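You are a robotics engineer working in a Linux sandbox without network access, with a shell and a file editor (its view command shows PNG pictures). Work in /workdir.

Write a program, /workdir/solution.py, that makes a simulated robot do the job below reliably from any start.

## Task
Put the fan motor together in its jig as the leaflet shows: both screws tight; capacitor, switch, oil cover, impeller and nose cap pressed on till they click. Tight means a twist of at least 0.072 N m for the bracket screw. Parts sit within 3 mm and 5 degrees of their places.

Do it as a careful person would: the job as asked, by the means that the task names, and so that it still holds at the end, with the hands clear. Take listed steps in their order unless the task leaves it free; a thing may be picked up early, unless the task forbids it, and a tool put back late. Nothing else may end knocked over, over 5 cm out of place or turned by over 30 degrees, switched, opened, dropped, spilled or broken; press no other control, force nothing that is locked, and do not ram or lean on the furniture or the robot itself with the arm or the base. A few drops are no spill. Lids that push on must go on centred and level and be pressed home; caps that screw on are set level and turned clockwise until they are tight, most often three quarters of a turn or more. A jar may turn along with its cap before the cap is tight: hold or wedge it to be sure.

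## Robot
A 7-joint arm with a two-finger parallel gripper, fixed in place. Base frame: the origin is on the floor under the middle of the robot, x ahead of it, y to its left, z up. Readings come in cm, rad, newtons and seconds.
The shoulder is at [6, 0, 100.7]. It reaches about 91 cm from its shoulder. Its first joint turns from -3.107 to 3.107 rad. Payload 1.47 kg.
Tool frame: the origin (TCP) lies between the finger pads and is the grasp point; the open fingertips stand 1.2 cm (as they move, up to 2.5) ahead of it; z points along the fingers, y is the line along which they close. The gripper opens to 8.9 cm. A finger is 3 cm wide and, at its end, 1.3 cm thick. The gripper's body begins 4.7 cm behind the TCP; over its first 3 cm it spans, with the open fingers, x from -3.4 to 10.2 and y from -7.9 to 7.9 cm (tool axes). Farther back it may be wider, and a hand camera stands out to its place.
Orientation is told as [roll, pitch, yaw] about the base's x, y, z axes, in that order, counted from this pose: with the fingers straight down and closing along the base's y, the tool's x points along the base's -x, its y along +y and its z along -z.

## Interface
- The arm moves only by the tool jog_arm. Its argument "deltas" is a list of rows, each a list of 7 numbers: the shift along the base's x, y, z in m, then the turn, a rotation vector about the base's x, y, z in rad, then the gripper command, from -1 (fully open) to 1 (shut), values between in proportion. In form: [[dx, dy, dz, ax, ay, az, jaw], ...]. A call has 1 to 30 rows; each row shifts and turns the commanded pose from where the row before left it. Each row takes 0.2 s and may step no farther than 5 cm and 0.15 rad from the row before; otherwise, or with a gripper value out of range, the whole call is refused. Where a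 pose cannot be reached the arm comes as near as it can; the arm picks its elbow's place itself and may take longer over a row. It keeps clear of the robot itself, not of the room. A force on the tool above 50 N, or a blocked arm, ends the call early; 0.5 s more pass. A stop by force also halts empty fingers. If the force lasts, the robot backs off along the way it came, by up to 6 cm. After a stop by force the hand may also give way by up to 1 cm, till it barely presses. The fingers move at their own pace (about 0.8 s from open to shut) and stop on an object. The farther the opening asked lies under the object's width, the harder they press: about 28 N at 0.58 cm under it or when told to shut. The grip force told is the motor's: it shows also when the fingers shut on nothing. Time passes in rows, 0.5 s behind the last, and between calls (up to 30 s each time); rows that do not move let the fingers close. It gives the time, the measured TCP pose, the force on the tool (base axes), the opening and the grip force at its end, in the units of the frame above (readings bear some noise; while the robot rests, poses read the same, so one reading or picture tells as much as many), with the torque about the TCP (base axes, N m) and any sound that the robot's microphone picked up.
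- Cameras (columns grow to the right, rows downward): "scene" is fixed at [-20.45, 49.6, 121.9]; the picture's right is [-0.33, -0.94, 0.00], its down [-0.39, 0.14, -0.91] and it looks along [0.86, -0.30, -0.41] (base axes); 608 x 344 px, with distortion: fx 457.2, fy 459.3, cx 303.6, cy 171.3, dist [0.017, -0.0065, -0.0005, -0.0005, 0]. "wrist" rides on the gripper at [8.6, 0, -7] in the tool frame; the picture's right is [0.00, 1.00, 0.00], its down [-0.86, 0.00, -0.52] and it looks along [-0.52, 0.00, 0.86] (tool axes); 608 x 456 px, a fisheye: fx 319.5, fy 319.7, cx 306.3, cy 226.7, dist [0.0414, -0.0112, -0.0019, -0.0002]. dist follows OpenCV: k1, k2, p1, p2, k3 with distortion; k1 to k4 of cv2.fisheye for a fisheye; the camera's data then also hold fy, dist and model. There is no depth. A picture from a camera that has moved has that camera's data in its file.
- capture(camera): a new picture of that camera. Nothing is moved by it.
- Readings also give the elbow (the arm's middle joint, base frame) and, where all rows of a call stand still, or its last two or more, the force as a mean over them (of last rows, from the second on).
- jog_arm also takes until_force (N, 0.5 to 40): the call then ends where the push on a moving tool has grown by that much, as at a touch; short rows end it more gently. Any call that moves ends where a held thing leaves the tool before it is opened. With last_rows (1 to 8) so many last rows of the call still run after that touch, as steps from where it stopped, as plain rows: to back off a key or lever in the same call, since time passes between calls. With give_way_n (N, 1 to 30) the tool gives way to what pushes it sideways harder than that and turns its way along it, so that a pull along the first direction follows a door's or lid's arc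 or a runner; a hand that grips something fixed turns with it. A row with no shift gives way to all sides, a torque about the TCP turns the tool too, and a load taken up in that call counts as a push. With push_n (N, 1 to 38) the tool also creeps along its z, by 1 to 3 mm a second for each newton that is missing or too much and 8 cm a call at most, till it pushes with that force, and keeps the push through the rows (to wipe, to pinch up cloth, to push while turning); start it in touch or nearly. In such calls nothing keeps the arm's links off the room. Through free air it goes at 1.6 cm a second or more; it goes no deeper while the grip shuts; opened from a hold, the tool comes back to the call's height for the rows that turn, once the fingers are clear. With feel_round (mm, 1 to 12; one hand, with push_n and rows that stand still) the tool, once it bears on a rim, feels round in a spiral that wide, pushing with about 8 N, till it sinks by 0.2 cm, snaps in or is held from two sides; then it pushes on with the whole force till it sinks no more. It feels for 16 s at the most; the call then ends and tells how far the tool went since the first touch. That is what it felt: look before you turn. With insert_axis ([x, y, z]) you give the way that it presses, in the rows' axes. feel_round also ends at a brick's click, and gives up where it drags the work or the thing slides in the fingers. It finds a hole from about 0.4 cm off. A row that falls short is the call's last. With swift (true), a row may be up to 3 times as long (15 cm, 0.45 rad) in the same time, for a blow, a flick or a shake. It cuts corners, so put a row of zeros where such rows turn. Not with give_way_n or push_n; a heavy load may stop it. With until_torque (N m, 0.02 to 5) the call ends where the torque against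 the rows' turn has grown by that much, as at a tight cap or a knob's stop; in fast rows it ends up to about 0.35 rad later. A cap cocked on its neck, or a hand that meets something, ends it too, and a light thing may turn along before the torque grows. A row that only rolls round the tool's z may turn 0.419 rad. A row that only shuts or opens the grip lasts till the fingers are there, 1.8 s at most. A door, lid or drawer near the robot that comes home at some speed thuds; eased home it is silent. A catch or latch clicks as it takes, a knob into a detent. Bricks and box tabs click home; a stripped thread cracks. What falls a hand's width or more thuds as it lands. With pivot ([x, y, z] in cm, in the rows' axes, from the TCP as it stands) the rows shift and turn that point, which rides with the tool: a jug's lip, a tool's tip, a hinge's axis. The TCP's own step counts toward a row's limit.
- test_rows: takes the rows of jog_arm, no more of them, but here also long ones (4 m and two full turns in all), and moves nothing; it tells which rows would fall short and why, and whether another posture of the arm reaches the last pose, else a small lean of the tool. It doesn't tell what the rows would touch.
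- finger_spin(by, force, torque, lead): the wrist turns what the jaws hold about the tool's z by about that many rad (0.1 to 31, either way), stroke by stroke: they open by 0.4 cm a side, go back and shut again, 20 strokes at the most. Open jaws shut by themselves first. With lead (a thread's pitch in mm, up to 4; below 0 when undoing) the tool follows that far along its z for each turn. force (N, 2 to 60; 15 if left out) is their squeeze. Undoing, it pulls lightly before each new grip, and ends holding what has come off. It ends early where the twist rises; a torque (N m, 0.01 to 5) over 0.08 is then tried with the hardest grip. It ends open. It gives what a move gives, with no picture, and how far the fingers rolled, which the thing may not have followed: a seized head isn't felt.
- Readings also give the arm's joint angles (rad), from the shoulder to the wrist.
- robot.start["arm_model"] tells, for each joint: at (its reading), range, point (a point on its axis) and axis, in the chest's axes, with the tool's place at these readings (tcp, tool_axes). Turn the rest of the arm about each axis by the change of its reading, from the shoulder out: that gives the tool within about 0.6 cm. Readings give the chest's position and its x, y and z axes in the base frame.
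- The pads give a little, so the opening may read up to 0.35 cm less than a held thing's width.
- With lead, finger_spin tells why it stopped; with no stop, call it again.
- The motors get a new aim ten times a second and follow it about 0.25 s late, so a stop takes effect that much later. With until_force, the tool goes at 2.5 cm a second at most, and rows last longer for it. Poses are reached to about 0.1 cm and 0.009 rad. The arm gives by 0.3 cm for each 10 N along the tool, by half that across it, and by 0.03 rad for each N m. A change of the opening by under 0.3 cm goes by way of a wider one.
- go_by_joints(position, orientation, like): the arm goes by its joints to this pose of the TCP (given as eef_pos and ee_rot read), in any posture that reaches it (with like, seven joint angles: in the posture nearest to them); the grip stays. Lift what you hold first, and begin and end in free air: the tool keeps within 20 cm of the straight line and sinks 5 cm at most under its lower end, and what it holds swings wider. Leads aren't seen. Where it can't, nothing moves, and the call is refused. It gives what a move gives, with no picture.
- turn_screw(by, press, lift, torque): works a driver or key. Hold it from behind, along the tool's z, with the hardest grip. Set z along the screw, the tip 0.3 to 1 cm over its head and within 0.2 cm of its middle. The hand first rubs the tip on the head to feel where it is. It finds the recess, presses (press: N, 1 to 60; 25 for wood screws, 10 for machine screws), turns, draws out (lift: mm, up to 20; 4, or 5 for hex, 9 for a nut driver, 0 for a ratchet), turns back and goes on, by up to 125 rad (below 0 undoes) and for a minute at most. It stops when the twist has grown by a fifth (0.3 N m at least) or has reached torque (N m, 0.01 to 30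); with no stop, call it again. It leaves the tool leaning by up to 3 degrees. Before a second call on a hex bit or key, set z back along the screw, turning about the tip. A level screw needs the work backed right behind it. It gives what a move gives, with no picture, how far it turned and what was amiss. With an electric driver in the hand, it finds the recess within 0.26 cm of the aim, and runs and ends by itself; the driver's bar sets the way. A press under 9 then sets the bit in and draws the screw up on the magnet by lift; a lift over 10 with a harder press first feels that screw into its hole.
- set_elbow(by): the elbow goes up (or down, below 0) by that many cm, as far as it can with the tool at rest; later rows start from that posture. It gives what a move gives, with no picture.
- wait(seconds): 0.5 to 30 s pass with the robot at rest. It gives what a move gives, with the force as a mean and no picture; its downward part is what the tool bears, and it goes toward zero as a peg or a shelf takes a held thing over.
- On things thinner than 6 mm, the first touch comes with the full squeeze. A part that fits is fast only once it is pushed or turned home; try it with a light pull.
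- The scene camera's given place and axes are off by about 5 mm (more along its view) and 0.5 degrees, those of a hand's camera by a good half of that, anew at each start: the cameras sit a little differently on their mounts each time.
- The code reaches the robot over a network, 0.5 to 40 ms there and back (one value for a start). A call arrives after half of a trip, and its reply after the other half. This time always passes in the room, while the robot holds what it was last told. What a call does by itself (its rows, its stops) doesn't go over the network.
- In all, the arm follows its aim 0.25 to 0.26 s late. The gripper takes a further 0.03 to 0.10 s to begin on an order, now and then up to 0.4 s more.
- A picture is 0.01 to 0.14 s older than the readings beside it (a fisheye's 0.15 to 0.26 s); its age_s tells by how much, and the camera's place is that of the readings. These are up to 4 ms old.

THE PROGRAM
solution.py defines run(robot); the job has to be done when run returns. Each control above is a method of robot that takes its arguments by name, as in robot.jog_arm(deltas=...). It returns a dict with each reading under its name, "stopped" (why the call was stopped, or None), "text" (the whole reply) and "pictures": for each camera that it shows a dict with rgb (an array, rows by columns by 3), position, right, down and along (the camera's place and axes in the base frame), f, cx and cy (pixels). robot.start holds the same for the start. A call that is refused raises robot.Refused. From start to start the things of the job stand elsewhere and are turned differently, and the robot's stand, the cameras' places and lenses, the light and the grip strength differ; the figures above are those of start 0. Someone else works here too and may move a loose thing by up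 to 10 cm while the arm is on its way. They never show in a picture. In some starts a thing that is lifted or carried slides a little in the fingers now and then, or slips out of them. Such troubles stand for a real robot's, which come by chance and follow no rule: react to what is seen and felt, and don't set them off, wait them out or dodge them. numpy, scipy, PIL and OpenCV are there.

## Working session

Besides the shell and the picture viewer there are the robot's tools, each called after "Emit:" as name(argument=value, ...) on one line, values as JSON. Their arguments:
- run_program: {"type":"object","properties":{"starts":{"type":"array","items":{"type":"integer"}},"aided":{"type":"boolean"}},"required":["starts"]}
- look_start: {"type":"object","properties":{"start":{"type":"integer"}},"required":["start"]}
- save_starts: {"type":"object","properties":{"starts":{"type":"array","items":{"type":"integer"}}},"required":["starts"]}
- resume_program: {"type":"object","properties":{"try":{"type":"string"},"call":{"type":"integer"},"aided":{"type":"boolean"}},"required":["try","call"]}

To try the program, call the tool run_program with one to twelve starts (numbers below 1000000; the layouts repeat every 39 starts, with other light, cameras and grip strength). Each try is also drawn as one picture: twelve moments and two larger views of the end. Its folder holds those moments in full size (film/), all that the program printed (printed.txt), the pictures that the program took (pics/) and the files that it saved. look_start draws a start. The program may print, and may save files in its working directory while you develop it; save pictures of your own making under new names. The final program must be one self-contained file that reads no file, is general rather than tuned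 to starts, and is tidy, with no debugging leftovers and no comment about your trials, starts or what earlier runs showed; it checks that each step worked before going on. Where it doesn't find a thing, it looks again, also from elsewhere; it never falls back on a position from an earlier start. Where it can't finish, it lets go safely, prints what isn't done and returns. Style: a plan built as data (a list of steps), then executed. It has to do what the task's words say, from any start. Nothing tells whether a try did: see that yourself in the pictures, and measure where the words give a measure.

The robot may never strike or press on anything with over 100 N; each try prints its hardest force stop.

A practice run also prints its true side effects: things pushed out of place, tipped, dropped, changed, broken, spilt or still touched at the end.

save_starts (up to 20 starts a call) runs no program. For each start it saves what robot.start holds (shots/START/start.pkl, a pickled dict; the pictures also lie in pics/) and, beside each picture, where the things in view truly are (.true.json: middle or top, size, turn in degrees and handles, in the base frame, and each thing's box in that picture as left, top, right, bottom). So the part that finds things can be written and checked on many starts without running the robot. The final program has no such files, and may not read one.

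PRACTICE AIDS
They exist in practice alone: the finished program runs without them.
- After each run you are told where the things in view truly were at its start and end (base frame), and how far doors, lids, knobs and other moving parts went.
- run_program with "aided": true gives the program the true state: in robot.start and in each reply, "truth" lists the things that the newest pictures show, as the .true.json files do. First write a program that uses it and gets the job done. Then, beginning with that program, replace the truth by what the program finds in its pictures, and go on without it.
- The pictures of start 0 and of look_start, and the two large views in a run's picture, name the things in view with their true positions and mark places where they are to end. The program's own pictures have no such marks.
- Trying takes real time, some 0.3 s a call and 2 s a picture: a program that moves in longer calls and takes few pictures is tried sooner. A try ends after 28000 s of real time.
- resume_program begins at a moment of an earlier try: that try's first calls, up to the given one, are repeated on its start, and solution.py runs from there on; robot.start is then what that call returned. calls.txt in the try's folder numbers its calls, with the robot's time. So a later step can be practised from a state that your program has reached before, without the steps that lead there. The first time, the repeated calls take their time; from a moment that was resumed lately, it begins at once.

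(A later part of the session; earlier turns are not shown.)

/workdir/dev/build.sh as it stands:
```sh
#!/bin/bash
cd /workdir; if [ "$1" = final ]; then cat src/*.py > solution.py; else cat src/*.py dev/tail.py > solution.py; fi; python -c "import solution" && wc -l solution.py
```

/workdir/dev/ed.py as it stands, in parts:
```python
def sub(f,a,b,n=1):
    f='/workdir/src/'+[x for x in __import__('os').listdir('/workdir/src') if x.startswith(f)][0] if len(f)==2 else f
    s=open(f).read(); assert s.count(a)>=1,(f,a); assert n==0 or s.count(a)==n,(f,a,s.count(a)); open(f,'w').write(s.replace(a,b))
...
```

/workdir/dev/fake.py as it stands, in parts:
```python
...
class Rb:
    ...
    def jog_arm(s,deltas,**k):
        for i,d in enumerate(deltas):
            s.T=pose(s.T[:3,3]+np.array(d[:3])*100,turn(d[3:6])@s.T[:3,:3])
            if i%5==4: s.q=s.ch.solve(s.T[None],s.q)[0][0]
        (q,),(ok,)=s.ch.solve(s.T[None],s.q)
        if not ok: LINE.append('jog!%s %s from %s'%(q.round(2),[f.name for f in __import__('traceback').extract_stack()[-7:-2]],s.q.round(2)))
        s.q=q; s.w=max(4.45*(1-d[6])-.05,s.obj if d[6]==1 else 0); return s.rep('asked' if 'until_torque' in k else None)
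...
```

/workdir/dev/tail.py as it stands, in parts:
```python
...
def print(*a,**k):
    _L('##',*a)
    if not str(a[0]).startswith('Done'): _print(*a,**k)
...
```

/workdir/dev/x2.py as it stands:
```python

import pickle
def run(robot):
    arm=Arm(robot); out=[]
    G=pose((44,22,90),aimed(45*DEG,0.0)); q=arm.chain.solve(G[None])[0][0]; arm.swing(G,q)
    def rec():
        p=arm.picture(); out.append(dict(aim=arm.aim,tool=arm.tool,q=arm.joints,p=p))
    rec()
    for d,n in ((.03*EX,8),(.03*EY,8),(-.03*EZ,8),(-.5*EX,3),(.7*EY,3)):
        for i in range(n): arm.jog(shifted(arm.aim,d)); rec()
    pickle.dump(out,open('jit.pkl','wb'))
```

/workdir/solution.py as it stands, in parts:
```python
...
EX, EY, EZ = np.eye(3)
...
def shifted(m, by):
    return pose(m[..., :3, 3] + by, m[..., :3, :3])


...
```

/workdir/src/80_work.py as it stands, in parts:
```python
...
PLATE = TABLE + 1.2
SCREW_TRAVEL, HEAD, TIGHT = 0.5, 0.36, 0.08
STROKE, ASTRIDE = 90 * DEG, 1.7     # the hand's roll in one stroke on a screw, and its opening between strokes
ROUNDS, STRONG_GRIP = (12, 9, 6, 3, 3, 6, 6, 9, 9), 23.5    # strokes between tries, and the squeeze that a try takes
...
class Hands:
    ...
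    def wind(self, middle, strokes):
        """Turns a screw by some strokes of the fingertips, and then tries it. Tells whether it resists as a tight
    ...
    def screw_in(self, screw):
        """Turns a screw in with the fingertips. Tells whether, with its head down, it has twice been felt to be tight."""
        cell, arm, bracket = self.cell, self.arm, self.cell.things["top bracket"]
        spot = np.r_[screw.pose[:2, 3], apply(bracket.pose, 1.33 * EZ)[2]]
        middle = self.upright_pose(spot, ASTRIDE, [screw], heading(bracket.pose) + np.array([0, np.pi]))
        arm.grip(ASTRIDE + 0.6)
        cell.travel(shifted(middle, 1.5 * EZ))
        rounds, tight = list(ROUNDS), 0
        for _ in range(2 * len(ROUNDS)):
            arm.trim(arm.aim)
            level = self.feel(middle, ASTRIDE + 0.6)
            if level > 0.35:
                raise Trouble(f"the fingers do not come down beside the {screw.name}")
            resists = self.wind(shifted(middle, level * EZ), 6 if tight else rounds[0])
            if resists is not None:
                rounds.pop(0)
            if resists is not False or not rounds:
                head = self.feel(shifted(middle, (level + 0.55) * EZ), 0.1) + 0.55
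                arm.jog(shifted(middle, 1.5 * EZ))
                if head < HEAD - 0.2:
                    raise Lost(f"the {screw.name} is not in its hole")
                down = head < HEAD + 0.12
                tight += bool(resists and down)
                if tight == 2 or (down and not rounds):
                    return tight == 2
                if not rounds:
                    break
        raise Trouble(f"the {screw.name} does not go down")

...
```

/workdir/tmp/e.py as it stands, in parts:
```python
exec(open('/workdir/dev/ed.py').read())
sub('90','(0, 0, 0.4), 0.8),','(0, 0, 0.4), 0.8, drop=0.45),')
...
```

```bash
cd /workdir; cat > dev/calls.py <<'E'
import sys
L=[l.split() for l in open(f'/workdir/runs/{sys.argv[1]}/calls.txt') if l[0].isdigit()]
t=[float(l[1]) for l in L]
long=[i for i in range(2,len(L)) if L[i][3]=='jog_arm' and 7.3<t[i]-t[i-1]<10.5 and t[i-1]-t[i-2]>7.3]
a=long[0]-20 if len(sys.argv)<3 else int(sys.argv[2]); b=long[-1]+25 if len(sys.argv)<4 else int(sys.argv[3])
print(' '.join('%s%s%.1f'%('[%s]'%L[i][0] if int(L[i][0])%10==0 or L[i][3]!='jog_arm' or t[i]-t[i-1]>7 else '',{'jog_arm':'','capture':'C','wait':'w','go_by_joints':'G'}[L[i][3]],t[i]-t[i-1]) for i in range(a,b)).replace('0.7 ','. '))
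E
python dev/calls.py 056_start877; ls -d runs/049*; ls tmp/*.py dev/; 
```

```text
1.4 [515]G1.2 [516]w1.0 [517]C0.0 [518]G3.1 [519]w1.0 [520]C0.1 1.7 [522]G4.0 1.9 0.8 . 0.8 . 1.3 3.5 [530]0.8 0.9 1.7 [533]9.2 [534]8.1 [535]8.5 [536]8.8 . . 0.8 [540]. . 1.2 1.5 0.9 0.8 1.9 . 0.8 . [550]0.9 1.4 3.3 . 0.9 1.8 . 0.9 [558]8.6 [559]8.6 [560]3.2 [561]w1.5 0.9 1.4 [564]G1.6 [565]w1.0 [566]C0.1 [567]G3.1 [568]w1.0 [569]C0.1 [570]1.8 0.9 [572]G3.0 1.2 . . 0.8 . 1.3 2.8 [580]. 1.0 1.7 . 0.8 . [586]8.7 [587]8.8 [588]8.5 [589]9.3 [590]. 0.8 0.9 0.9 0.9 0.8 1.3 . 0.8 . [600]0.9 1.4 3.6 . 0.9 1.8 [606]9.1 [607]10.1 [608]9.0 0.8 [610]. . 0.8 . 1.2 0.9 0.9 0.8 1.3 . [620]1.0 1.3 2.6 . 0.9 1.9 0.8 . . [629]8.4 [630]8.7 . 0.8 . . 1.2 0.9 0.9 0.8 1.3 [640]. 0.8 . 0.9 1.4 3.5 . 0.9 1.7 [649]9.0 [650]. 0.8 . . 1.1 1.0 1.0 . 1.3 0.8 [660]. . 1.0 1.3 2.6 . 1.0 1.7 [668]9.2 0.8 [670]. . 0.8 . 0.9 1.0 1.0 . 1.3 0.8 [680]. . 1.0 1.3 2.8 . 0.9 1.8 . . [690]9.2 [691]8.9 . 0.8 . . 1.2 0.9 1.0 . [700]1.3 0.8 . . 1.0 1.3 2.6 . 1.0 1.7 [710]. 0.8 . [713]8.8 [714]8.7 . 0.8 . . 0.9 [720]1.0 1.0 . 1.1 0.8 . 1.2 1.3 2.7 0.8 [730]0.9 1.8 . [733]9.3 [734]8.5 [735]9.1 0.8 . . 1.0 [740]1.0 0.9 0.8 1.1 . . 0.8 0.9 1.3 2.6 [750]0.8 0.9 1.7 [753]8.8 [754]9.0 [755]8.6 . . 0.8 . [760]. 1.0 1.0 0.9 0.8 1.1 1.1 1.0 4.2 0.8 [770]1.1 [771]G1.0 [772]w1.0 [773]C0.0 [774]G3.1 [775]w1.0 [776]C0.1 [777]G1.9 1.1 [779]w1.0 [780]C0.1 [781]G3.2 [782]w1.0 [783]C0.0 [784]G4.9 [785]w1.0 [786]C0.0 2.9 [788]G2.8 [789]w1.0 [790]C0.0 4.2 1.1 [793]w1.0 [794]C0.1 2.5 [796]w1.1 [797]C0.0 [798]G2.1 1.1 [800]w1.0 [801]C0.0 1.9 . 0.8 . 4.3 1.4 1.4 1.5 [810]1.4 [811]G1.1 [812]w1.0 [813]C0.0 [814]G3.2 [815]w1.0 [816]C0.0 1.8 [818]G4.0 1.9 [820]. 0.8 . 1.3 2.9 0.8 0.9 1.7 0.8 . [830]. [831]8.6 [832]9.1 [833]9.1 [834]8.3 . 0.8 . . 0.8 [840]0.9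 2.1 0.9 1.5 1.7 1.0 1.3 2.9 . 0.9 [850]1.7 0.8 . . [854]8.4 [855]8.8 [856]7.9 . 0.8 . [860]. 0.8 0.9 1.3 1.4 . 1.7 0.8 . . [870]1.0 1.3 3.3 . 0.9 1.8 [876]8.7 [877]9.3 0.8 . [880]. 1.0 1.0 1.0 . 1.1 0.8 . . 1.0 [890]1.3 3.3 0.8 0.9 1.7 0.8 . 0.8 [898]8.3 . [900]. 0.8 . 0.8 1.1 1.2 0.9 0.8 . . [910]0.8 . 0.9 1.4 3.2 . 0.9 1.8 . [919]8.7 [920]0.8 . . 0.8 . 1.1 1.2 0.9 . 1.0 [930]. . 1.0 1.3 3.5 0.8 0.9 1.8 . [939]8.9 [940]9.2 0.8 . . 1.0 1.7 1.4 . 1.7 0.8 [950]. . 1.0 1.3 2.7 0.8 0.9 1.7 0.8 . [960]. [961]9.6 [962]8.9 . 0.8 . . 1.0 1.4 1.0 [970]0.8 0.8 . 0.8 0.9 1.3 3.1 0.8 0.9 1.8 [980]0.8 [981]8.4 [982]8.6 [983]9.0 . . 1.2 0.9 1.0 . [990]1.3 0.8 . . 1.0 1.3 3.0 . 0.9 1.8 [1000]. [1001]9.3 [1002]9.1 [1003]8.5 0.8 . . 0.8 . 1.0 [1010]0.9 0.9 0.8 1.3 0.9 1.0 4.1 . 1.0 [1019]G1.0 [1020]w1.0 [1021]C0.0 [1022]G3.1 [1023]w1.1 [1024]C0.0 [1025]G4.2 [1026]w1.0 [1027]C0.0
runs/049_start51
runs/049_start52
runs/049_start56
runs/049_start58
runs/049_start60
runs/049_start61
runs/049_start62
runs/049_start63
tmp/askew.py
tmp/e.py
tmp/e1.py
tmp/fb.py
tmp/final_v1.py
tmp/final_v2.py
tmp/jit.py
tmp/mem.py
tmp/o.py
tmp/or.py
tmp/p.py
tmp/probe.py
tmp/q.py
tmp/run.py
tmp/sd.py
tmp/sd2.py
tmp/sd3.py
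tmp/sd4.py
tmp/t.py
tmp/t1.py
tmp/t2.py
tmp/t3.py
tmp/t4.py
tmp/t5.py
tmp/t52.py
tmp/t64.py
tmp/t64b.py
tmp/t65.py
tmp/t67.py
tmp/tgen.py
tmp/th.py
tmp/x1.py
tmp/x2.py

dev/:
__pycache__
base.py
build.sh
cal.py
calls.py
camlib.py
col.py
det.py
ed.py
ends.py
exp.py
exp_head.py
fake.py
fit1.py
fit2.py
fit3.py
fit4.py
fitlib.py
hold.py
lc.sh
lg.sh
lib.py
ll.sh
mc.py
moved.py
odd.py
par.sh
plan.py
raw.py
redet.py
regress.py
rest.py
show.py
survey.py
tail.py
verify.py
vv.py
x1.py
x2.py
x3.py
```

```bash
cd /workdir && cat tmp/x2.py; for r in runs/049*; do echo $r; cat $r/printed.txt | cut -c1-400 | head -20; done; cat dev/exp_head.py
```

```text
_si=Hands.screw_in
_call=Arm.call
def _call2(s,control,**k):
    if _G.get('weak') and 'deltas' in k: k['deltas']=[r[:6]+[min(r[6],_G['weak'])] for r in k['deltas']]
    return _call(s,control,**k)
Arm.call=_call2
def _si2(self,screw):
    if 'first' not in screw.name or _G.get('cal') or _G.get('F',0)<26: return _si(self,screw)
    _G['cal']=1; cell, arm, bracket = self.cell, self.arm, self.cell.things["top bracket"]
    spot = np.r_[screw.pose[:2, 3], apply(bracket.pose, 1.33 * EZ)[2]]
    middle = self.upright_pose(spot, ASTRIDE, [screw], heading(bracket.pose) + np.array([0, np.pi]))
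    arm.grip(ASTRIDE + 0.6); cell.travel(shifted(middle, 1.5 * EZ)); arm.trim(arm.aim)
    level=self.feel(middle, ASTRIDE + 0.6); M=shifted(middle,(level+.04)*EZ); out=[]
    def yaw():
        T=[t for t in arm.robot.capture(camera='wrist').get('truth',[]) if t['name']=='bracket screw']; T=[t for t in T if norm(np.array(t['centre'][:2])-spot[:2])<1]
        return int(T[0]['yaw']) if T else None
    def at(a):
        P=M@pose(yaw=a*DEG); arm.grip(ASTRIDE); arm.jog(P); arm.trim(P); return P
    try:
        arm.jog(shifted(M,.15*EZ)); _G['weak']=.882
        at(-45); arm.grip(0); out.append('F%.1f'%arm.reply['finger_force'])
        for n in (12,12,3,3,6,12,12):
            at(-45); arm.ratchet(STROKE,n); out.append('%d>%s'%(n,yaw()))
        _G['weak']=0
        for thr in (.05,.065,.075,.085):
            P=at(-45); arm.grip(0); a=arm.tool
            r=_follow(arm,P@pose(yaw=np.arange(1,13)*2.5*DEG),until_torque=thr); out.append('%.3f:%s%d>%s'%(thr,'*' if r else '-',norm(turn_between(a,arm.tool))/DEG,yaw()))
        out.append('F%.1f'%arm.reply['finger_force'])
    except Slip: out.append('slip')
    _G['weak']=0
    _G.pop('tq',0); _L('CAL',' '.join(out)); arm.grip(ASTRIDE); arm.jog(shifted(arm.aim, 0.3 * EZ)); arm.jog(shifted(middle, 1.5 * EZ))
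    return _si(self,screw)
Hands.screw_in=_si2
_wrapm(Hands,'pick',lambda s,r,*a:_G.update(F=s.arm.reply['finger_force']))
runs/049_start51
Trouble in fitting the plain bush: the held thing left the tool; the commanded pose is now the measured one.
Trouble in fitting the first screw: there is no screw between the fingertips.
Trouble in fitting the first screw: the first screw is not to be found.
Trouble in fitting the first screw: there is no way to take the first screw.
Trouble in fitting the first screw: the first screw is not to be found.
Trouble in fitting the first screw: there is no way to take the first screw.
Trouble in fitting the first screw: the first screw is not to be found.
Traceback (most recent call last):
  File "solution.py", line 1472, in travel
    arm.swing(down, angles)
    ~~~~~~~~~^^^^^^^^^^^^^^
  File "solution.py", line 566, in swing
    self.call("go_by_joints", position=goal[:3, 3].tolist(), orientation=angles.tolist(), like=joints.tolist())
    ~~~~~~~~~^^^^^^^^^^^^^^^^^^^^^^^^^^^^^^^^^^^^^^^^^^^^^^^^^^^^^^^^^^^^^^^^^^^^^^^^^^^^^^^^^^^^^^^^^^^^^^^^^^
  File "solution.py", line 2323, in _call2
    return _call(s,control,**k)
  File "solution.py", line 522, in call
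    self.reply = getattr(self.robot, control)(**arguments)
                 ~~~~~~~~~~~~~~~~~~~~~~~~~~~~^^^^^^^^^^^^^
  File "solution.py", line 2231, in f
runs/049_start52
Trouble in fitting the first screw: the first screw does not sit in the fingers as it should.
runs/049_start56
runs/049_start58
runs/049_start60
Trouble in fitting the plain bush: stopped in row 8: the held thing left the tool; the commanded pose is now the measured one.
Trouble in fitting the stator: the held thing left the tool; the commanded pose is now the measured one.
runs/049_start61
Trouble in fitting the nose cap: the nose cap does not sit in the fingers as it should.
runs/049_start62
Trouble in fitting the plain bush: the held thing left the tool; the commanded pose is now the measured one.
Trouble in fitting the plain bush: stopped in row 2: the held thing left the tool; the commanded pose is now the measured one.
Trouble in fitting the plain bush: stopped in row 5: the held thing left the tool; the commanded pose is now the measured one.
The second screw could not be felt to be tight.
runs/049_start63

class _End(Exception): pass
def _setup(self,screw):
    global arm,middle,level,say,yaw,at,stroke
    cell, arm, bracket = self.cell, self.arm, self.cell.things["top bracket"]
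    spot = np.r_[screw.pose[:2, 3], apply(bracket.pose, 1.33 * EZ)[2]]
    middle = self.upright_pose(spot, ASTRIDE, [screw], heading(bracket.pose) + np.array([0, np.pi]))
    arm.grip(ASTRIDE + 0.6); cell.travel(shifted(middle, 1.5 * EZ)); arm.trim(arm.aim)
    level = self.feel(middle, ASTRIDE + 0.6); arm.jog(shifted(middle, (level + 0.2) * EZ)); arm.grip(ASTRIDE)
    say=lambda *a:_L('X',*a)
    def yaw():
        T=arm.robot.capture(camera='wrist')['truth']; return [int(t['yaw']) for t in T if t['name']=='bracket screw' and t['centre'][2]>80]
    def at(h=.04,a=-STROKE/2):
        s=shifted(middle,(level+h)*EZ)@pose(yaw=a); arm.jog(s); arm.trim(s); return s
    def stroke(thr=None,step=.14,h=.04,w=0,ang=STROKE):
        s=at(h); arm.grip(w); f=arm.reply['finger_force']; z0=arm.tool[2,3]-middle[2,3]-level; F=arm.reply['wrist_force'][2]
        try: st=arm.jog(s@pose(yaw=ang),twist_step=step,**({'until_torque':thr} if thr else {}))
        except Trouble: st='POP'
        r='%s%.0f(z%.2f>%.2f f%.0f)'%({True:'*',False:'-'}.get(st,st),norm(turn_between(arm.tool,s))/DEG,z0,arm.tool[2,3]-middle[2,3]-level,f); arm.grip(ASTRIDE); return r
```

```bash
cd /workdir && grep -h "CAL" runs/049*/log.txt | cut -c1-300; grep -h "run_down" runs/049_start62/log.txt runs/051*/log.txt | sed 's/  */ /g; s/\b0\././g' | cut -c1-620 | head -12; cat tmp/resume.txt
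```

```text
  [679] CAL F19.4 12>-79 12>14 3>-174 3>-178 6>180 12>175 12>173 0.050:*3>173 0.065:*10>173 0.075:*0>173 0.085:-29>172 F28.3
  [596] CAL F19.1 12>120 12>-176 3>32 3>22 6>17 slip
  [614] CAL F18.3 12>-139 12>-47 3>136 3>121 6>120 12>118 12>115 0.050:*0>115 0.065:*1>115 0.075:*0>115 0.085:-30>114 F28.0
  [587] CAL F20.2 12>-149 12>-45 3>111 3>104 6>100 12>98 12>97 0.050:*1>97 0.065:*24>96 0.075:*24>95 0.085:-30>94 F28.6
  [582] CAL F18.0 12>118 12>-133 3>6 3>0 6>-8 12>-9 slip
  [495] CAL F19.1 12>177 12>-96 3>55 3>47 slip
 [799] run_down True L-.00 -(z0.00 w0.94 F19)[173,6] L-.02 -(z-.03 w0.90 F19)[59,6] L-.01 -(z0.00 w0.89 F19)[170,6] L-.01 -(z-.05 w0.89 F20)[169,6] L-.01 -(z-.03 w0.90 F19)[168,6] L-.03 *27(z-.02 w0.89 F19)[166] H0.40 L-.01 L-.03 *46(z-.02 w0.87 F19)[164,6] H0.38
 [1073] run_down False L-.01 -(z-.04 w0.91 F20)[165,30] L-.02 -(z-.02 w0.88 F20)[165,-89] L0.01 -(z-.06 w0.88 F19)[164,43] L-.00 -(z-.04 w0.87 F19)[164,42] L-.01 *27(z-.05 w0.91 F20)[165,41] H0.36 L-.00 L-.02 L-.01 -(z-.01 w0.89 F20)[165,41] L-.00 L0.01 -(z-.01 w0.86 F20)[165,40]
 [606] run_down True L0.01 -(z-.06 w0.88 F28)[21] L-.02 -(z-.04 w0.88 F28)[-103] L-.01 *23(z-.02 w0.88 F28)[15] H0.36 L-.01 *26(z-.03 w0.88 F28)[7] H0.37
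 [754] run_down True L-.02 *41(z-.03 w0.90 F26)[69] H0.64 L-.01 -(z-.03 w0.89 F28)[9,-50] L0.01 *28(z-.03 w0.87 F28)[4] H0.34 L0.01 *33(z-.04 w0.88 F27)[3] H0.35
 [921] run_down True L-.02 *65(z-.02 w0.93 F27)[-139] H0.62 L-.02 -(z-.02 w0.90 F27)[-19,79] L-.02 *0(z-.01 w0.88 F28)[-154] H0.39 L-.01 *22(z0.04 w0.86 F27)[-157] H0.38
 [1078] run_down True L-.00 -(z-.03 w0.88 F28)[2,-157] L-.00 -(z-.04 w0.89 F27)[-116,-157] L-.00 *4(z-.01 w0.89 F28)[5,-156] H0.39 L-.00 *10(z-.04 w0.89 F27)[-21] H0.35
 [646] run_down True L-.02 -(z0.09 w0.91 F27)[-50] L-.01 -(z-.03 w0.87 F27)[174] L-.03 *8(z0.00 w0.91 F28)[-33,135] H0.40 L-.01 *19(z-.01 w0.86 F27)[-39,135] H0.38
 [793] run_down True L-.00 *28(z-.06 w0.92 F28)[-39,179] H0.62 L-.02 -(z-.01 w0.86 F28)[-39,54] L-.00 *26(z-.03 w0.90 F27)[-39,96] H0.36 L-.02 *27(z-.01 w0.88 F27)[-39,94] H0.39
 [727] run_down True L-.01 -(z-.04 w0.90 F26)[-118,-93] L-.00 -(z-.05 w0.89 F27)[-118,137] L-.00 -(z-.03 w0.84 F19)[-118,-111] L-.00 -(z-.02 w0.88 F26)[-118,-116] L0.01 *17(z-.05 w0.89 F26)[-118,-118] H0.35 L-.01 -(z-.01 w0.89 F27)[-118,-122] L-.00 -(z-.03 w0.88 F26)[-118,-124] L-.00 *25(z-.03 w0.89 F26)[-118,-125] H0.35
 [877] run_down True L-.00 *69(z-.05 w0.88 F27)[101,-125] H0.59 L-.03 *72(z0.00 w0.86 F26)[5,-124] H0.46 L-.01 -(z-.02 w0.86 F27)[87,-124] L-.00 *41(z-.02 w0.90 F27)[85,-124] H0.35
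 [639] run_down True L0.01 -(z-.02 w0.87 F27)[-154,-132] L0.01 -(z-.04 w0.86 F27)[-154,95] L-.00 *10(z-.03 w0.88 F27)[-154,-156] H0.35 L-.02 *17(z-.01 w0.90 F27)[-154,-163] H0.39
 [800] run_down True L-.01 *43(z-.03 w0.88 F28)[177,-161] H0.61 L-.02 *43(z-.02 w0.89 F27)[74,-162] H0.43 L-.02 -(z-.04 w0.86 F27)[112,-161] L-.02 *3(z-.03 w0.89 F27)[106,-161] H0.37
'/workdir/runs/043_start41/state_foot_bracket.pkl'
```

```bash
cd /workdir && grep -h "passed its limit" runs/0[345]*/log.txt | sed 's/(the readings.*//' | cut -c1-120 | tail -8; cat > tmp/x50.py <<'E'
import numpy as np
np.set_printoptions(suppress=True,precision=2,linewidth=200)
def run(robot):
    S=robot.start; J=1-1.75/4.45; z0=S['eef_pos'][2]; y0=S['ee_rot'][2]; p0=np.array(S['eef_pos'])
    out=open('log.txt','a')
    def say(*a): print(*a,file=out,flush=True)
    def show(r): return 'd%s yaw%.0f w%.2f F%s T%s %s'%(np.array(r['eef_pos'])-p0,np.degrees((r['ee_rot'][2]-y0+np.pi)%(2*np.pi)-np.pi),r['gripper_width'],np.round(r['wrist_force']),np.array(r['ft_torque']),(r['stopped'] or '')[:70])
    def R(way,jaw,dz=0): return [0,0,dz/100,0,0,-way*np.pi/8,jaw]
    say(S['text'][:700]); say([(t['name'],t['centre'],t['yaw'],t['tilt']) for t in robot.capture(camera='wrist').get('truth',[]) if t['name'] in('bracket screw','motor top bracket','rotor')])
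    tight=[R(0,1)]+[R(1,1)]*4+[R(0,J)]+[R(-1,J)]*4
    undo=[R(1,J)]*4+[R(0,1)]+[R(-1,1)]*4+[R(0,J)]
    def home(r,dz):
        for k in range(2):
            r=robot.jog_arm(deltas=[R(0,J,.15)]) if k==0 else r
            d=(y0-r['ee_rot'][2]+np.pi)%(2*np.pi)-np.pi; m=(p0+(0,0,dz+.15)-r['eef_pos'])/100
            r=robot.jog_arm(deltas=[[*(m/12),0,0,d/12,J]]*12)
        return robot.jog_arm(deltas=[R(0,J,-.15)])
    for dz in (0,0,-.05,-.05,-.1,-.1):
        r=robot.jog_arm(deltas=[R(0,J)]) if dz==0 else home(r,dz); say('--- depth',dz,show(r))
        for name,rows in [('T',tight)]*2+[('U',undo)]*2+[('T',tight)]*2+[('U',undo)]*2:
            r=robot.jog_arm(deltas=rows*3); say(name,show(r))
            if r['stopped']:
                say(r['text'][:600]); robot.capture(camera='wrist'); robot.capture(camera='scene'); r=home(r,dz)
E
cp tmp/x50.py solution.py
```

```text
(no output)
```

Emit:
resume_program(try="056_start877", call=559, aided=true)

```text
start 877: the program ran to its end; ended at 1395 s after 73 calls; force stops 1, the hardest at 50 N; side effects: fan bridge is still touched; picture: runs/057_start877/film.png
truly, at the start (base frame, cm): motor foot bracket middle [33.9, 41.1, 76.8], turned -178.0 degrees; plain bush middle [61.5, 9.8, 74.8], turned -143.0 degrees; wound stator middle [42.6, 51.1, 75.8], turned -46.0 degrees; rotor middle [65.8, 19.9, 79.3], turned 73.0 degrees; shaft spacer middle [55.7, 27.1, 74.5], turned -90.0 degrees; motor top bracket middle [51.4, 60.2, 74.6], turned 139.0 degrees; flanged bush middle [64.1, 39.0, 74.8], turned -94.0 degrees; run capacitor middle [40.0, 30.6, 74.7], turned 170.0 degrees; bracket screw middle [55.2, 20.6, 75.0], turned 145.0 degrees; bracket screw middle [52.3, 42.6, 75.0],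 turned -149.0 degrees; speed switch middle [57.0, 39.8, 74.7], turned 102.0 degrees; oil cover middle [58.3, 18.4, 74.6], turned 42.0 degrees; fan impeller middle [59.2, 47.5, 75.1], turned -45.0 degrees; nose cap middle [48.4, 24.2, 75.0], turned -68.0 degrees; green cross screwdriver middle [75.8, 36.3, 75.5], turned -45.0 degrees
truly, at the end (base frame, cm): motor foot bracket middle [48.8, 34.7, 78.0], turned -45.0 degrees; wound stator middle [48.7, 34.6, 78.3], turned 135.0 degrees; rotor middle [48.8, 34.6, 81.0], turned 103.0 degrees; shaft spacer middle [48.8, 34.6, 80.1], turned 7.0 degrees; motor top bracket middle [48.7, 34.6, 80.9], turned 135.0 degrees; flanged bush middle [64.1, 39.0, 74.8], turned -94.0 degrees; run capacitor middle [45.6, 31.5, 77.4], turned 135.0 degrees; bracket screw middle [55.2, 20.6, 75.0], turned 145.0 degrees; bracket screw middle [45.9, 37.5, 81.1], turned -37.0 degrees; speed switch middle [52.0, 37.9, 77.3], turned 135.0 degrees; oil cover middle [58.3, 18.4, 74.6], turned 42.0 degrees; fan impeller middle [59.2, 47.5, 75.1], turned -45.0 degrees; nose cap middle [48.4, 24.2, 75.0], turned -68.0 degrees; green cross screwdriver middle [75.8, 36.3, 75.5], turned -45.0 degrees; protection card middle [32.8, 66.3, 76.3], turned -45.0 degrees; leaflet middle [74.3, 57.6, 87.3], turned -44.0 degrees
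```

```bash
cd /workdir && dev/build.sh final && md5sum solution.py; sed 's/  */ /g; s/\b0\././g; s/\[ /[/g' runs/057_start877/log.txt | cut -c1-200
```

```text
2432 solution.py
0445ea65f4bf5f28cc6ea5dabde32e0f  solution.py
time: 923.6
eef_pos: [45.9, 37.55, 84.12]
ee_rot: [.002, .0, -3.134]
wrist_force: [.0, .2, 3.4]
ft_torque: [.01, .02, -.03]
gripper_width: 1.81
finger_force: .1
joint angles: [.609, .408, .161, 1.887, -.087, .853, .806]
elbow: [18.97, 10.32, 125.31]
joints allow a turn about the tool's z of: [2.443, -4.363]
chest position: [-.0, .02, 100.71]
chest axes: [[1.0, .0, .0], [.0, 1.0, .0], [.0, .0, 1.0]]
[('rotor', [48.8, 34.6, 81.0], 102.0, 0), ('motor top bracket', [48.8, 34.8, 80.9], 134.0, 0), ('bracket screw', [55.2, 20.6, 75.0], 145.0, 0), ('bracket screw', [46.0, 37.6, 81.1], 49.0, 0)]
--- depth 0 d[. . .] yaw-0 w1.81 F[-. . 3.] T[.03 .01 . ] 
T d[.02 .01 .01] yaw0 w1.77 F[1. . 3.] T[.01 -.07 -.01] 
T d[-.03 . .01] yaw-0 w1.79 F[-1. -. 4.] T[-.04 -.03 -.02] 
U d[-.07 -.03 .01] yaw-5 w1.19 F[1. -. 2.] T[-.01 . -.06] stopped in row 20: the force on the tool passed its limit at 50 N (the
time: 947.9
eef_pos: [45.83, 37.52, 84.13]
ee_rot: [.004, -.004, 3.055]
wrist_force: [.9, -.2, 1.6]
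ft_torque: [-.01, .0, -.06]
gripper_width: 1.19
finger_force: .1
joint angles: [.623, .408, .147, 1.883, -.077, .859, .895]
elbow: [18.97, 10.27, 125.36]
joints allow a turn about the tool's z of: [2.793, -4.538]
chest position: [-.0, .02, 100.71]
chest axes: [[1.0, .0, .0], [.0, 1.0, .0], [.0, .0, 1.0]]
stops so far: 1, the hardest at 50 N
stopped in row 20: the force on the tool passed its limit at 50 N (the readings are from after the stop); the commanded pose is now the
U d[-.02 .07 .02] yaw0 w1.77 F[. -. 1.] T[. .01 . ] 
T d[-.02 .06 .01] yaw0 w1.81 F[-1. 1. .] T[.06 -.02 -.01] 
T d[-.04 .05 .02] yaw1 w1.75 F[. -1. -.] T[. .01 -.01] 
U d[-.01 .02 .02] yaw0 w1.71 F[-. . 1.] T[.01 -.01 . ] 
U d[.04 -.02 . ] yaw0 w1.74 F[1. -. 1.] T[.04 . .02] 
--- depth 0 d[.04 -.02 . ] yaw0 w1.74 F[. . .] T[-.01 .01 .01] 
T d[-.15 . .01] yaw1 w1.74 F[. 1. .] T[.03 .05 .03] 
T d[. . .01] yaw0 w1.74 F[-. -. 2.] T[.03 .03 . ] 
U d[.01 -.02 .01] yaw0 w1.74 F[-. . -1.] T[-.01 . .01] 
U d[.03 -.06 .01] yaw0 w1.69 F[. . -.] T[-.02 -.01 .02] 
T d[.02 -.07 .06] yaw0 w1.69 F[1. -. 1.] T[.02 .06 -.01] 
T d[-.04 .01 .02] yaw0 w1.78 F[. . 1.] T[. . -.03] 
U d[-.03 -.02 .01] yaw0 w1.78 F[. -. -.] T[-.02 .04 .02] 
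U d[.06 .01 . ] yaw0 w1.74 F[-1. . 3.] T[.04 . .02] 
--- depth -.05 d[-.07 . .01] yaw-0 w1.74 F[-. . .] T[.05 -.02 .03] 
T d[-.01 -.06 .03] yaw0 w1.74 F[-. -1. 1.] T[.01 -.02 -.01] 
T d[-.05 .04 .02] yaw-0 w1.74 F[-1. -. 1.] T[-.02 .02 .03] 
U d[-.03 -.08 . ] yaw0 w1.74 F[-1. -1. 1.] T[.01 .01 -.03] 
U d[-.06 -.04 . ] yaw-0 w1.75 F[-1. 1. -.] T[-.03 -.01 . ] 
T d[-.07 .05 .03] yaw0 w1.75 F[-. -. .] T[. . .02] 
T d[.03 .01 .05] yaw-0 w1.75 F[-. . -1.] T[.03 -.01 . ] 
U d[.07 . .01] yaw-0 w1.75 F[1. . 1.] T[-.04 . .01] 
U d[.03 -.01 .02] yaw-0 w1.75 F[. . 1.] T[.03 -.05 .02] 
--- depth -.05 d[.02 -.02 . ] yaw0 w1.75 F[-1. . .] T[.02 -.01 -.01] 
T d[.04 -.03 . ] yaw1 w1.75 F[-. -. .] T[.01 . -.02] 
T d[.03 . .01] yaw0 w1.75 F[. -1. .] T[-.02 .03 -.02] 
U d[.05 -.02 -.01] yaw0 w1.75 F[-1. -. 1.] T[-.03 -.01 .02] 
U d[-.01 .02 . ] yaw0 w1.75 F[. . .] T[.04 . .01] 
T d[-.02 .02 . ] yaw0 w1.75 F[. 1. .] T[-.02 -.03 .02] 
T d[.02 . -.01] yaw0 w1.75 F[1. -. 3.] T[-.01 -.02 .01] 
U d[-.03 .06 .03] yaw0 w1.73 F[-. . .] T[. . -.01] 
U d[-.05 .07 .08] yaw0 w1.77 F[. -. 1.] T[.01 -.02 -.02] 
--- depth -.1 d[.08 -.01 . ] yaw0 w1.81 F[. -. 3.] T[-.02 . . ] 
T d[.14 -.07 . ] yaw0 w1.77 F[-1. -. 4.] T[-.01 .01 .01] 
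T d[.11 -.04 . ] yaw0 w1.72 F[. . 3.] T[.02 -.02 .02] 
U d[.16 -.11 . ] yaw-0 w1.72 F[. . 4.] T[.02 -.01 .01] 
U d[.11 -.07 . ] yaw0 w1.76 F[-. -2. 3.] T[.04 .03 .01] 
T d[.18 -.02 . ] yaw0 w1.76 F[-. 1. 4.] T[.01 -.02 .01] 
T d[.07 -.03 . ] yaw0 w1.72 F[1. . 3.] T[.02 -.02 .03] 
U d[.09 -.06 . ] yaw-0 w1.72 F[-. . 4.] T[.02 -.03 .03] 
U d[.11 -.1 .02] yaw-0 w1.75 F[. -1. 3.] T[-.01 .03 . ] 
--- depth -.1 d[.05 .03 . ] yaw0 w1.77 F[. -1. 2.] T[-.02 -.02 -.01] 
T d[.01 . . ] yaw0 w1.77 F[-. -. 5.] T[.02 -.02 .02] 
T d[.02 -.06 . ] yaw0 w1.71 F[. . 3.] T[. .01 . ] 
U d[-.07 -.04 .01] yaw-0 w1.67 F[-1. 2. 3.] T[-.01 -.05 .02] 
U d[-.02 . .01] yaw0 w1.73 F[-1. . 3.] T[-.01 . .03] 
T d[.04 -.01 -.01] yaw0 w1.75 F[1. . 4.] T[.02 -.01 -.02] 
T d[.06 -.11 -.01] yaw0 w1.75 F[1. . 3.] T[-.04 -.05 .03] 
U d[-.06 -.07 -.01] yaw0 w1.74 F[. -. 4.] T[-.01 .03 .03] 
U d[-.02 . . ] yaw-0 w1.75 F[. . 4.] T[.01 . .02] 
```

```bash
cd /workdir && python - <<'E'
exec(open('dev/ed.py').read())
sub('80','SCREW_TRAVEL, HEAD, TIGHT = 0.5, 0.36, 0.08\n','SCREW_TRAVEL, PITCH, HEAD, TIGHT = 0.5, 0.08, 0.36, 0.08\n')
sub('80','''        """Turns a screw in with the fingertips. Tells whether, with its head down, it has twice been felt to be tight."""
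''','''        """Turns a screw in with the fingertips, which keep off the bracket while there is a gap under the head.
        Tells whether, with its head down, the screw has twice been felt to be tight."""
''')
sub('80','rounds, tight = list(ROUNDS), 0\n','rounds, tight, gap = list(ROUNDS), 0, SCREW_TRAVEL\n')
sub('80','''            resists = self.wind(shifted(middle, level * EZ), 6 if tight else rounds[0])
''','''            strokes = 6 if tight else rounds[0]
            gap -= (strokes + 1) * PITCH * STROKE / (2 * np.pi)
            resists = self.wind(shifted(middle, (level + 0.1 * (gap > 0)) * EZ), strokes)
''')
sub('80','''                down = head < HEAD + 0.12
''','''                gap, down = head - HEAD, head < HEAD + 0.12
''')
E
sed -n '/def screw_in/,/does not go down/p' src/80_work.py; dev/build.sh final && md5sum solution.py && cp solution.py tmp/final_v3.py; python -c "print([s%39 for s in range(1210,2600,111)])"
```

```text
    def screw_in(self, screw):
        """Turns a screw in with the fingertips, which keep off the bracket while there is a gap under the head.
        Tells whether, with its head down, the screw has twice been felt to be tight."""
        cell, arm, bracket = self.cell, self.arm, self.cell.things["top bracket"]
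        spot = np.r_[screw.pose[:2, 3], apply(bracket.pose, 1.33 * EZ)[2]]
        middle = self.upright_pose(spot, ASTRIDE, [screw], heading(bracket.pose) + np.array([0, np.pi]))
        arm.grip(ASTRIDE + 0.6)
        cell.travel(shifted(middle, 1.5 * EZ))
        rounds, tight, gap = list(ROUNDS), 0, SCREW_TRAVEL
        for _ in range(2 * len(ROUNDS)):
            arm.trim(arm.aim)
            level = self.feel(middle, ASTRIDE + 0.6)
            if level > 0.35:
                raise Trouble(f"the fingers do not come down beside the {screw.name}")
            strokes = 6 if tight else rounds[0]
            gap -= (strokes + 1) * PITCH * STROKE / (2 * np.pi)
            resists = self.wind(shifted(middle, (level + 0.1 * (gap > 0)) * EZ), strokes)
            if resists is not None:
                rounds.pop(0)
            if resists is not False or not rounds:
                head = self.feel(shifted(middle, (level + 0.55) * EZ), 0.1) + 0.55
                arm.jog(shifted(middle, 1.5 * EZ))
                if head < HEAD - 0.2:
                    raise Lost(f"the {screw.name} is not in its hole")
                gap, down = head - HEAD, head < HEAD + 0.12
                tight += bool(resists and down)
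                if tight == 2 or (down and not rounds):
                    return tight == 2
                if not rounds:
                    break
        raise Trouble(f"the {screw.name} does not go down")
2435 solution.py
0a09d9a5e053143e5466df49167ae17a  solution.py
[1, 34, 28, 22, 16, 10, 4, 37, 31, 25, 19, 13, 7]
```

```bash
cd /workdir && md5sum solution.py tmp/final_v3.py tmp/final_v2.py && wc -l solution.py && diff tmp/final_v2.py solution.py
```

```text
0a09d9a5e053143e5466df49167ae17a  solution.py
0a09d9a5e053143e5466df49167ae17a  tmp/final_v3.py
0445ea65f4bf5f28cc6ea5dabde32e0f  tmp/final_v2.py
2435 solution.py
1854c1854
< SCREW_TRAVEL, HEAD, TIGHT = 0.5, 0.36, 0.08
---
> SCREW_TRAVEL, PITCH, HEAD, TIGHT = 0.5, 0.08, 0.36, 0.08
2100c2100,2101
<         """Turns a screw in with the fingertips. Tells whether, with its head down, it has twice been felt to be tight."""
---
>         """Turns a screw in with the fingertips, which keep off the bracket while there is a gap under the head.
>         Tells whether, with its head down, the screw has twice been felt to be tight."""
2106c2107
<         rounds, tight = list(ROUNDS), 0
---
>         rounds, tight, gap = list(ROUNDS), 0, SCREW_TRAVEL
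2112c2113,2115
<             resists = self.wind(shifted(middle, level * EZ), 6 if tight else rounds[0])
---
>             strokes = 6 if tight else rounds[0]
>             gap -= (strokes + 1) * PITCH * STROKE / (2 * np.pi)
>             resists = self.wind(shifted(middle, (level + 0.1 * (gap > 0)) * EZ), strokes)
2120c2123
<                 down = head < HEAD + 0.12
---
>                 gap, down = head - HEAD, head < HEAD + 0.12
```

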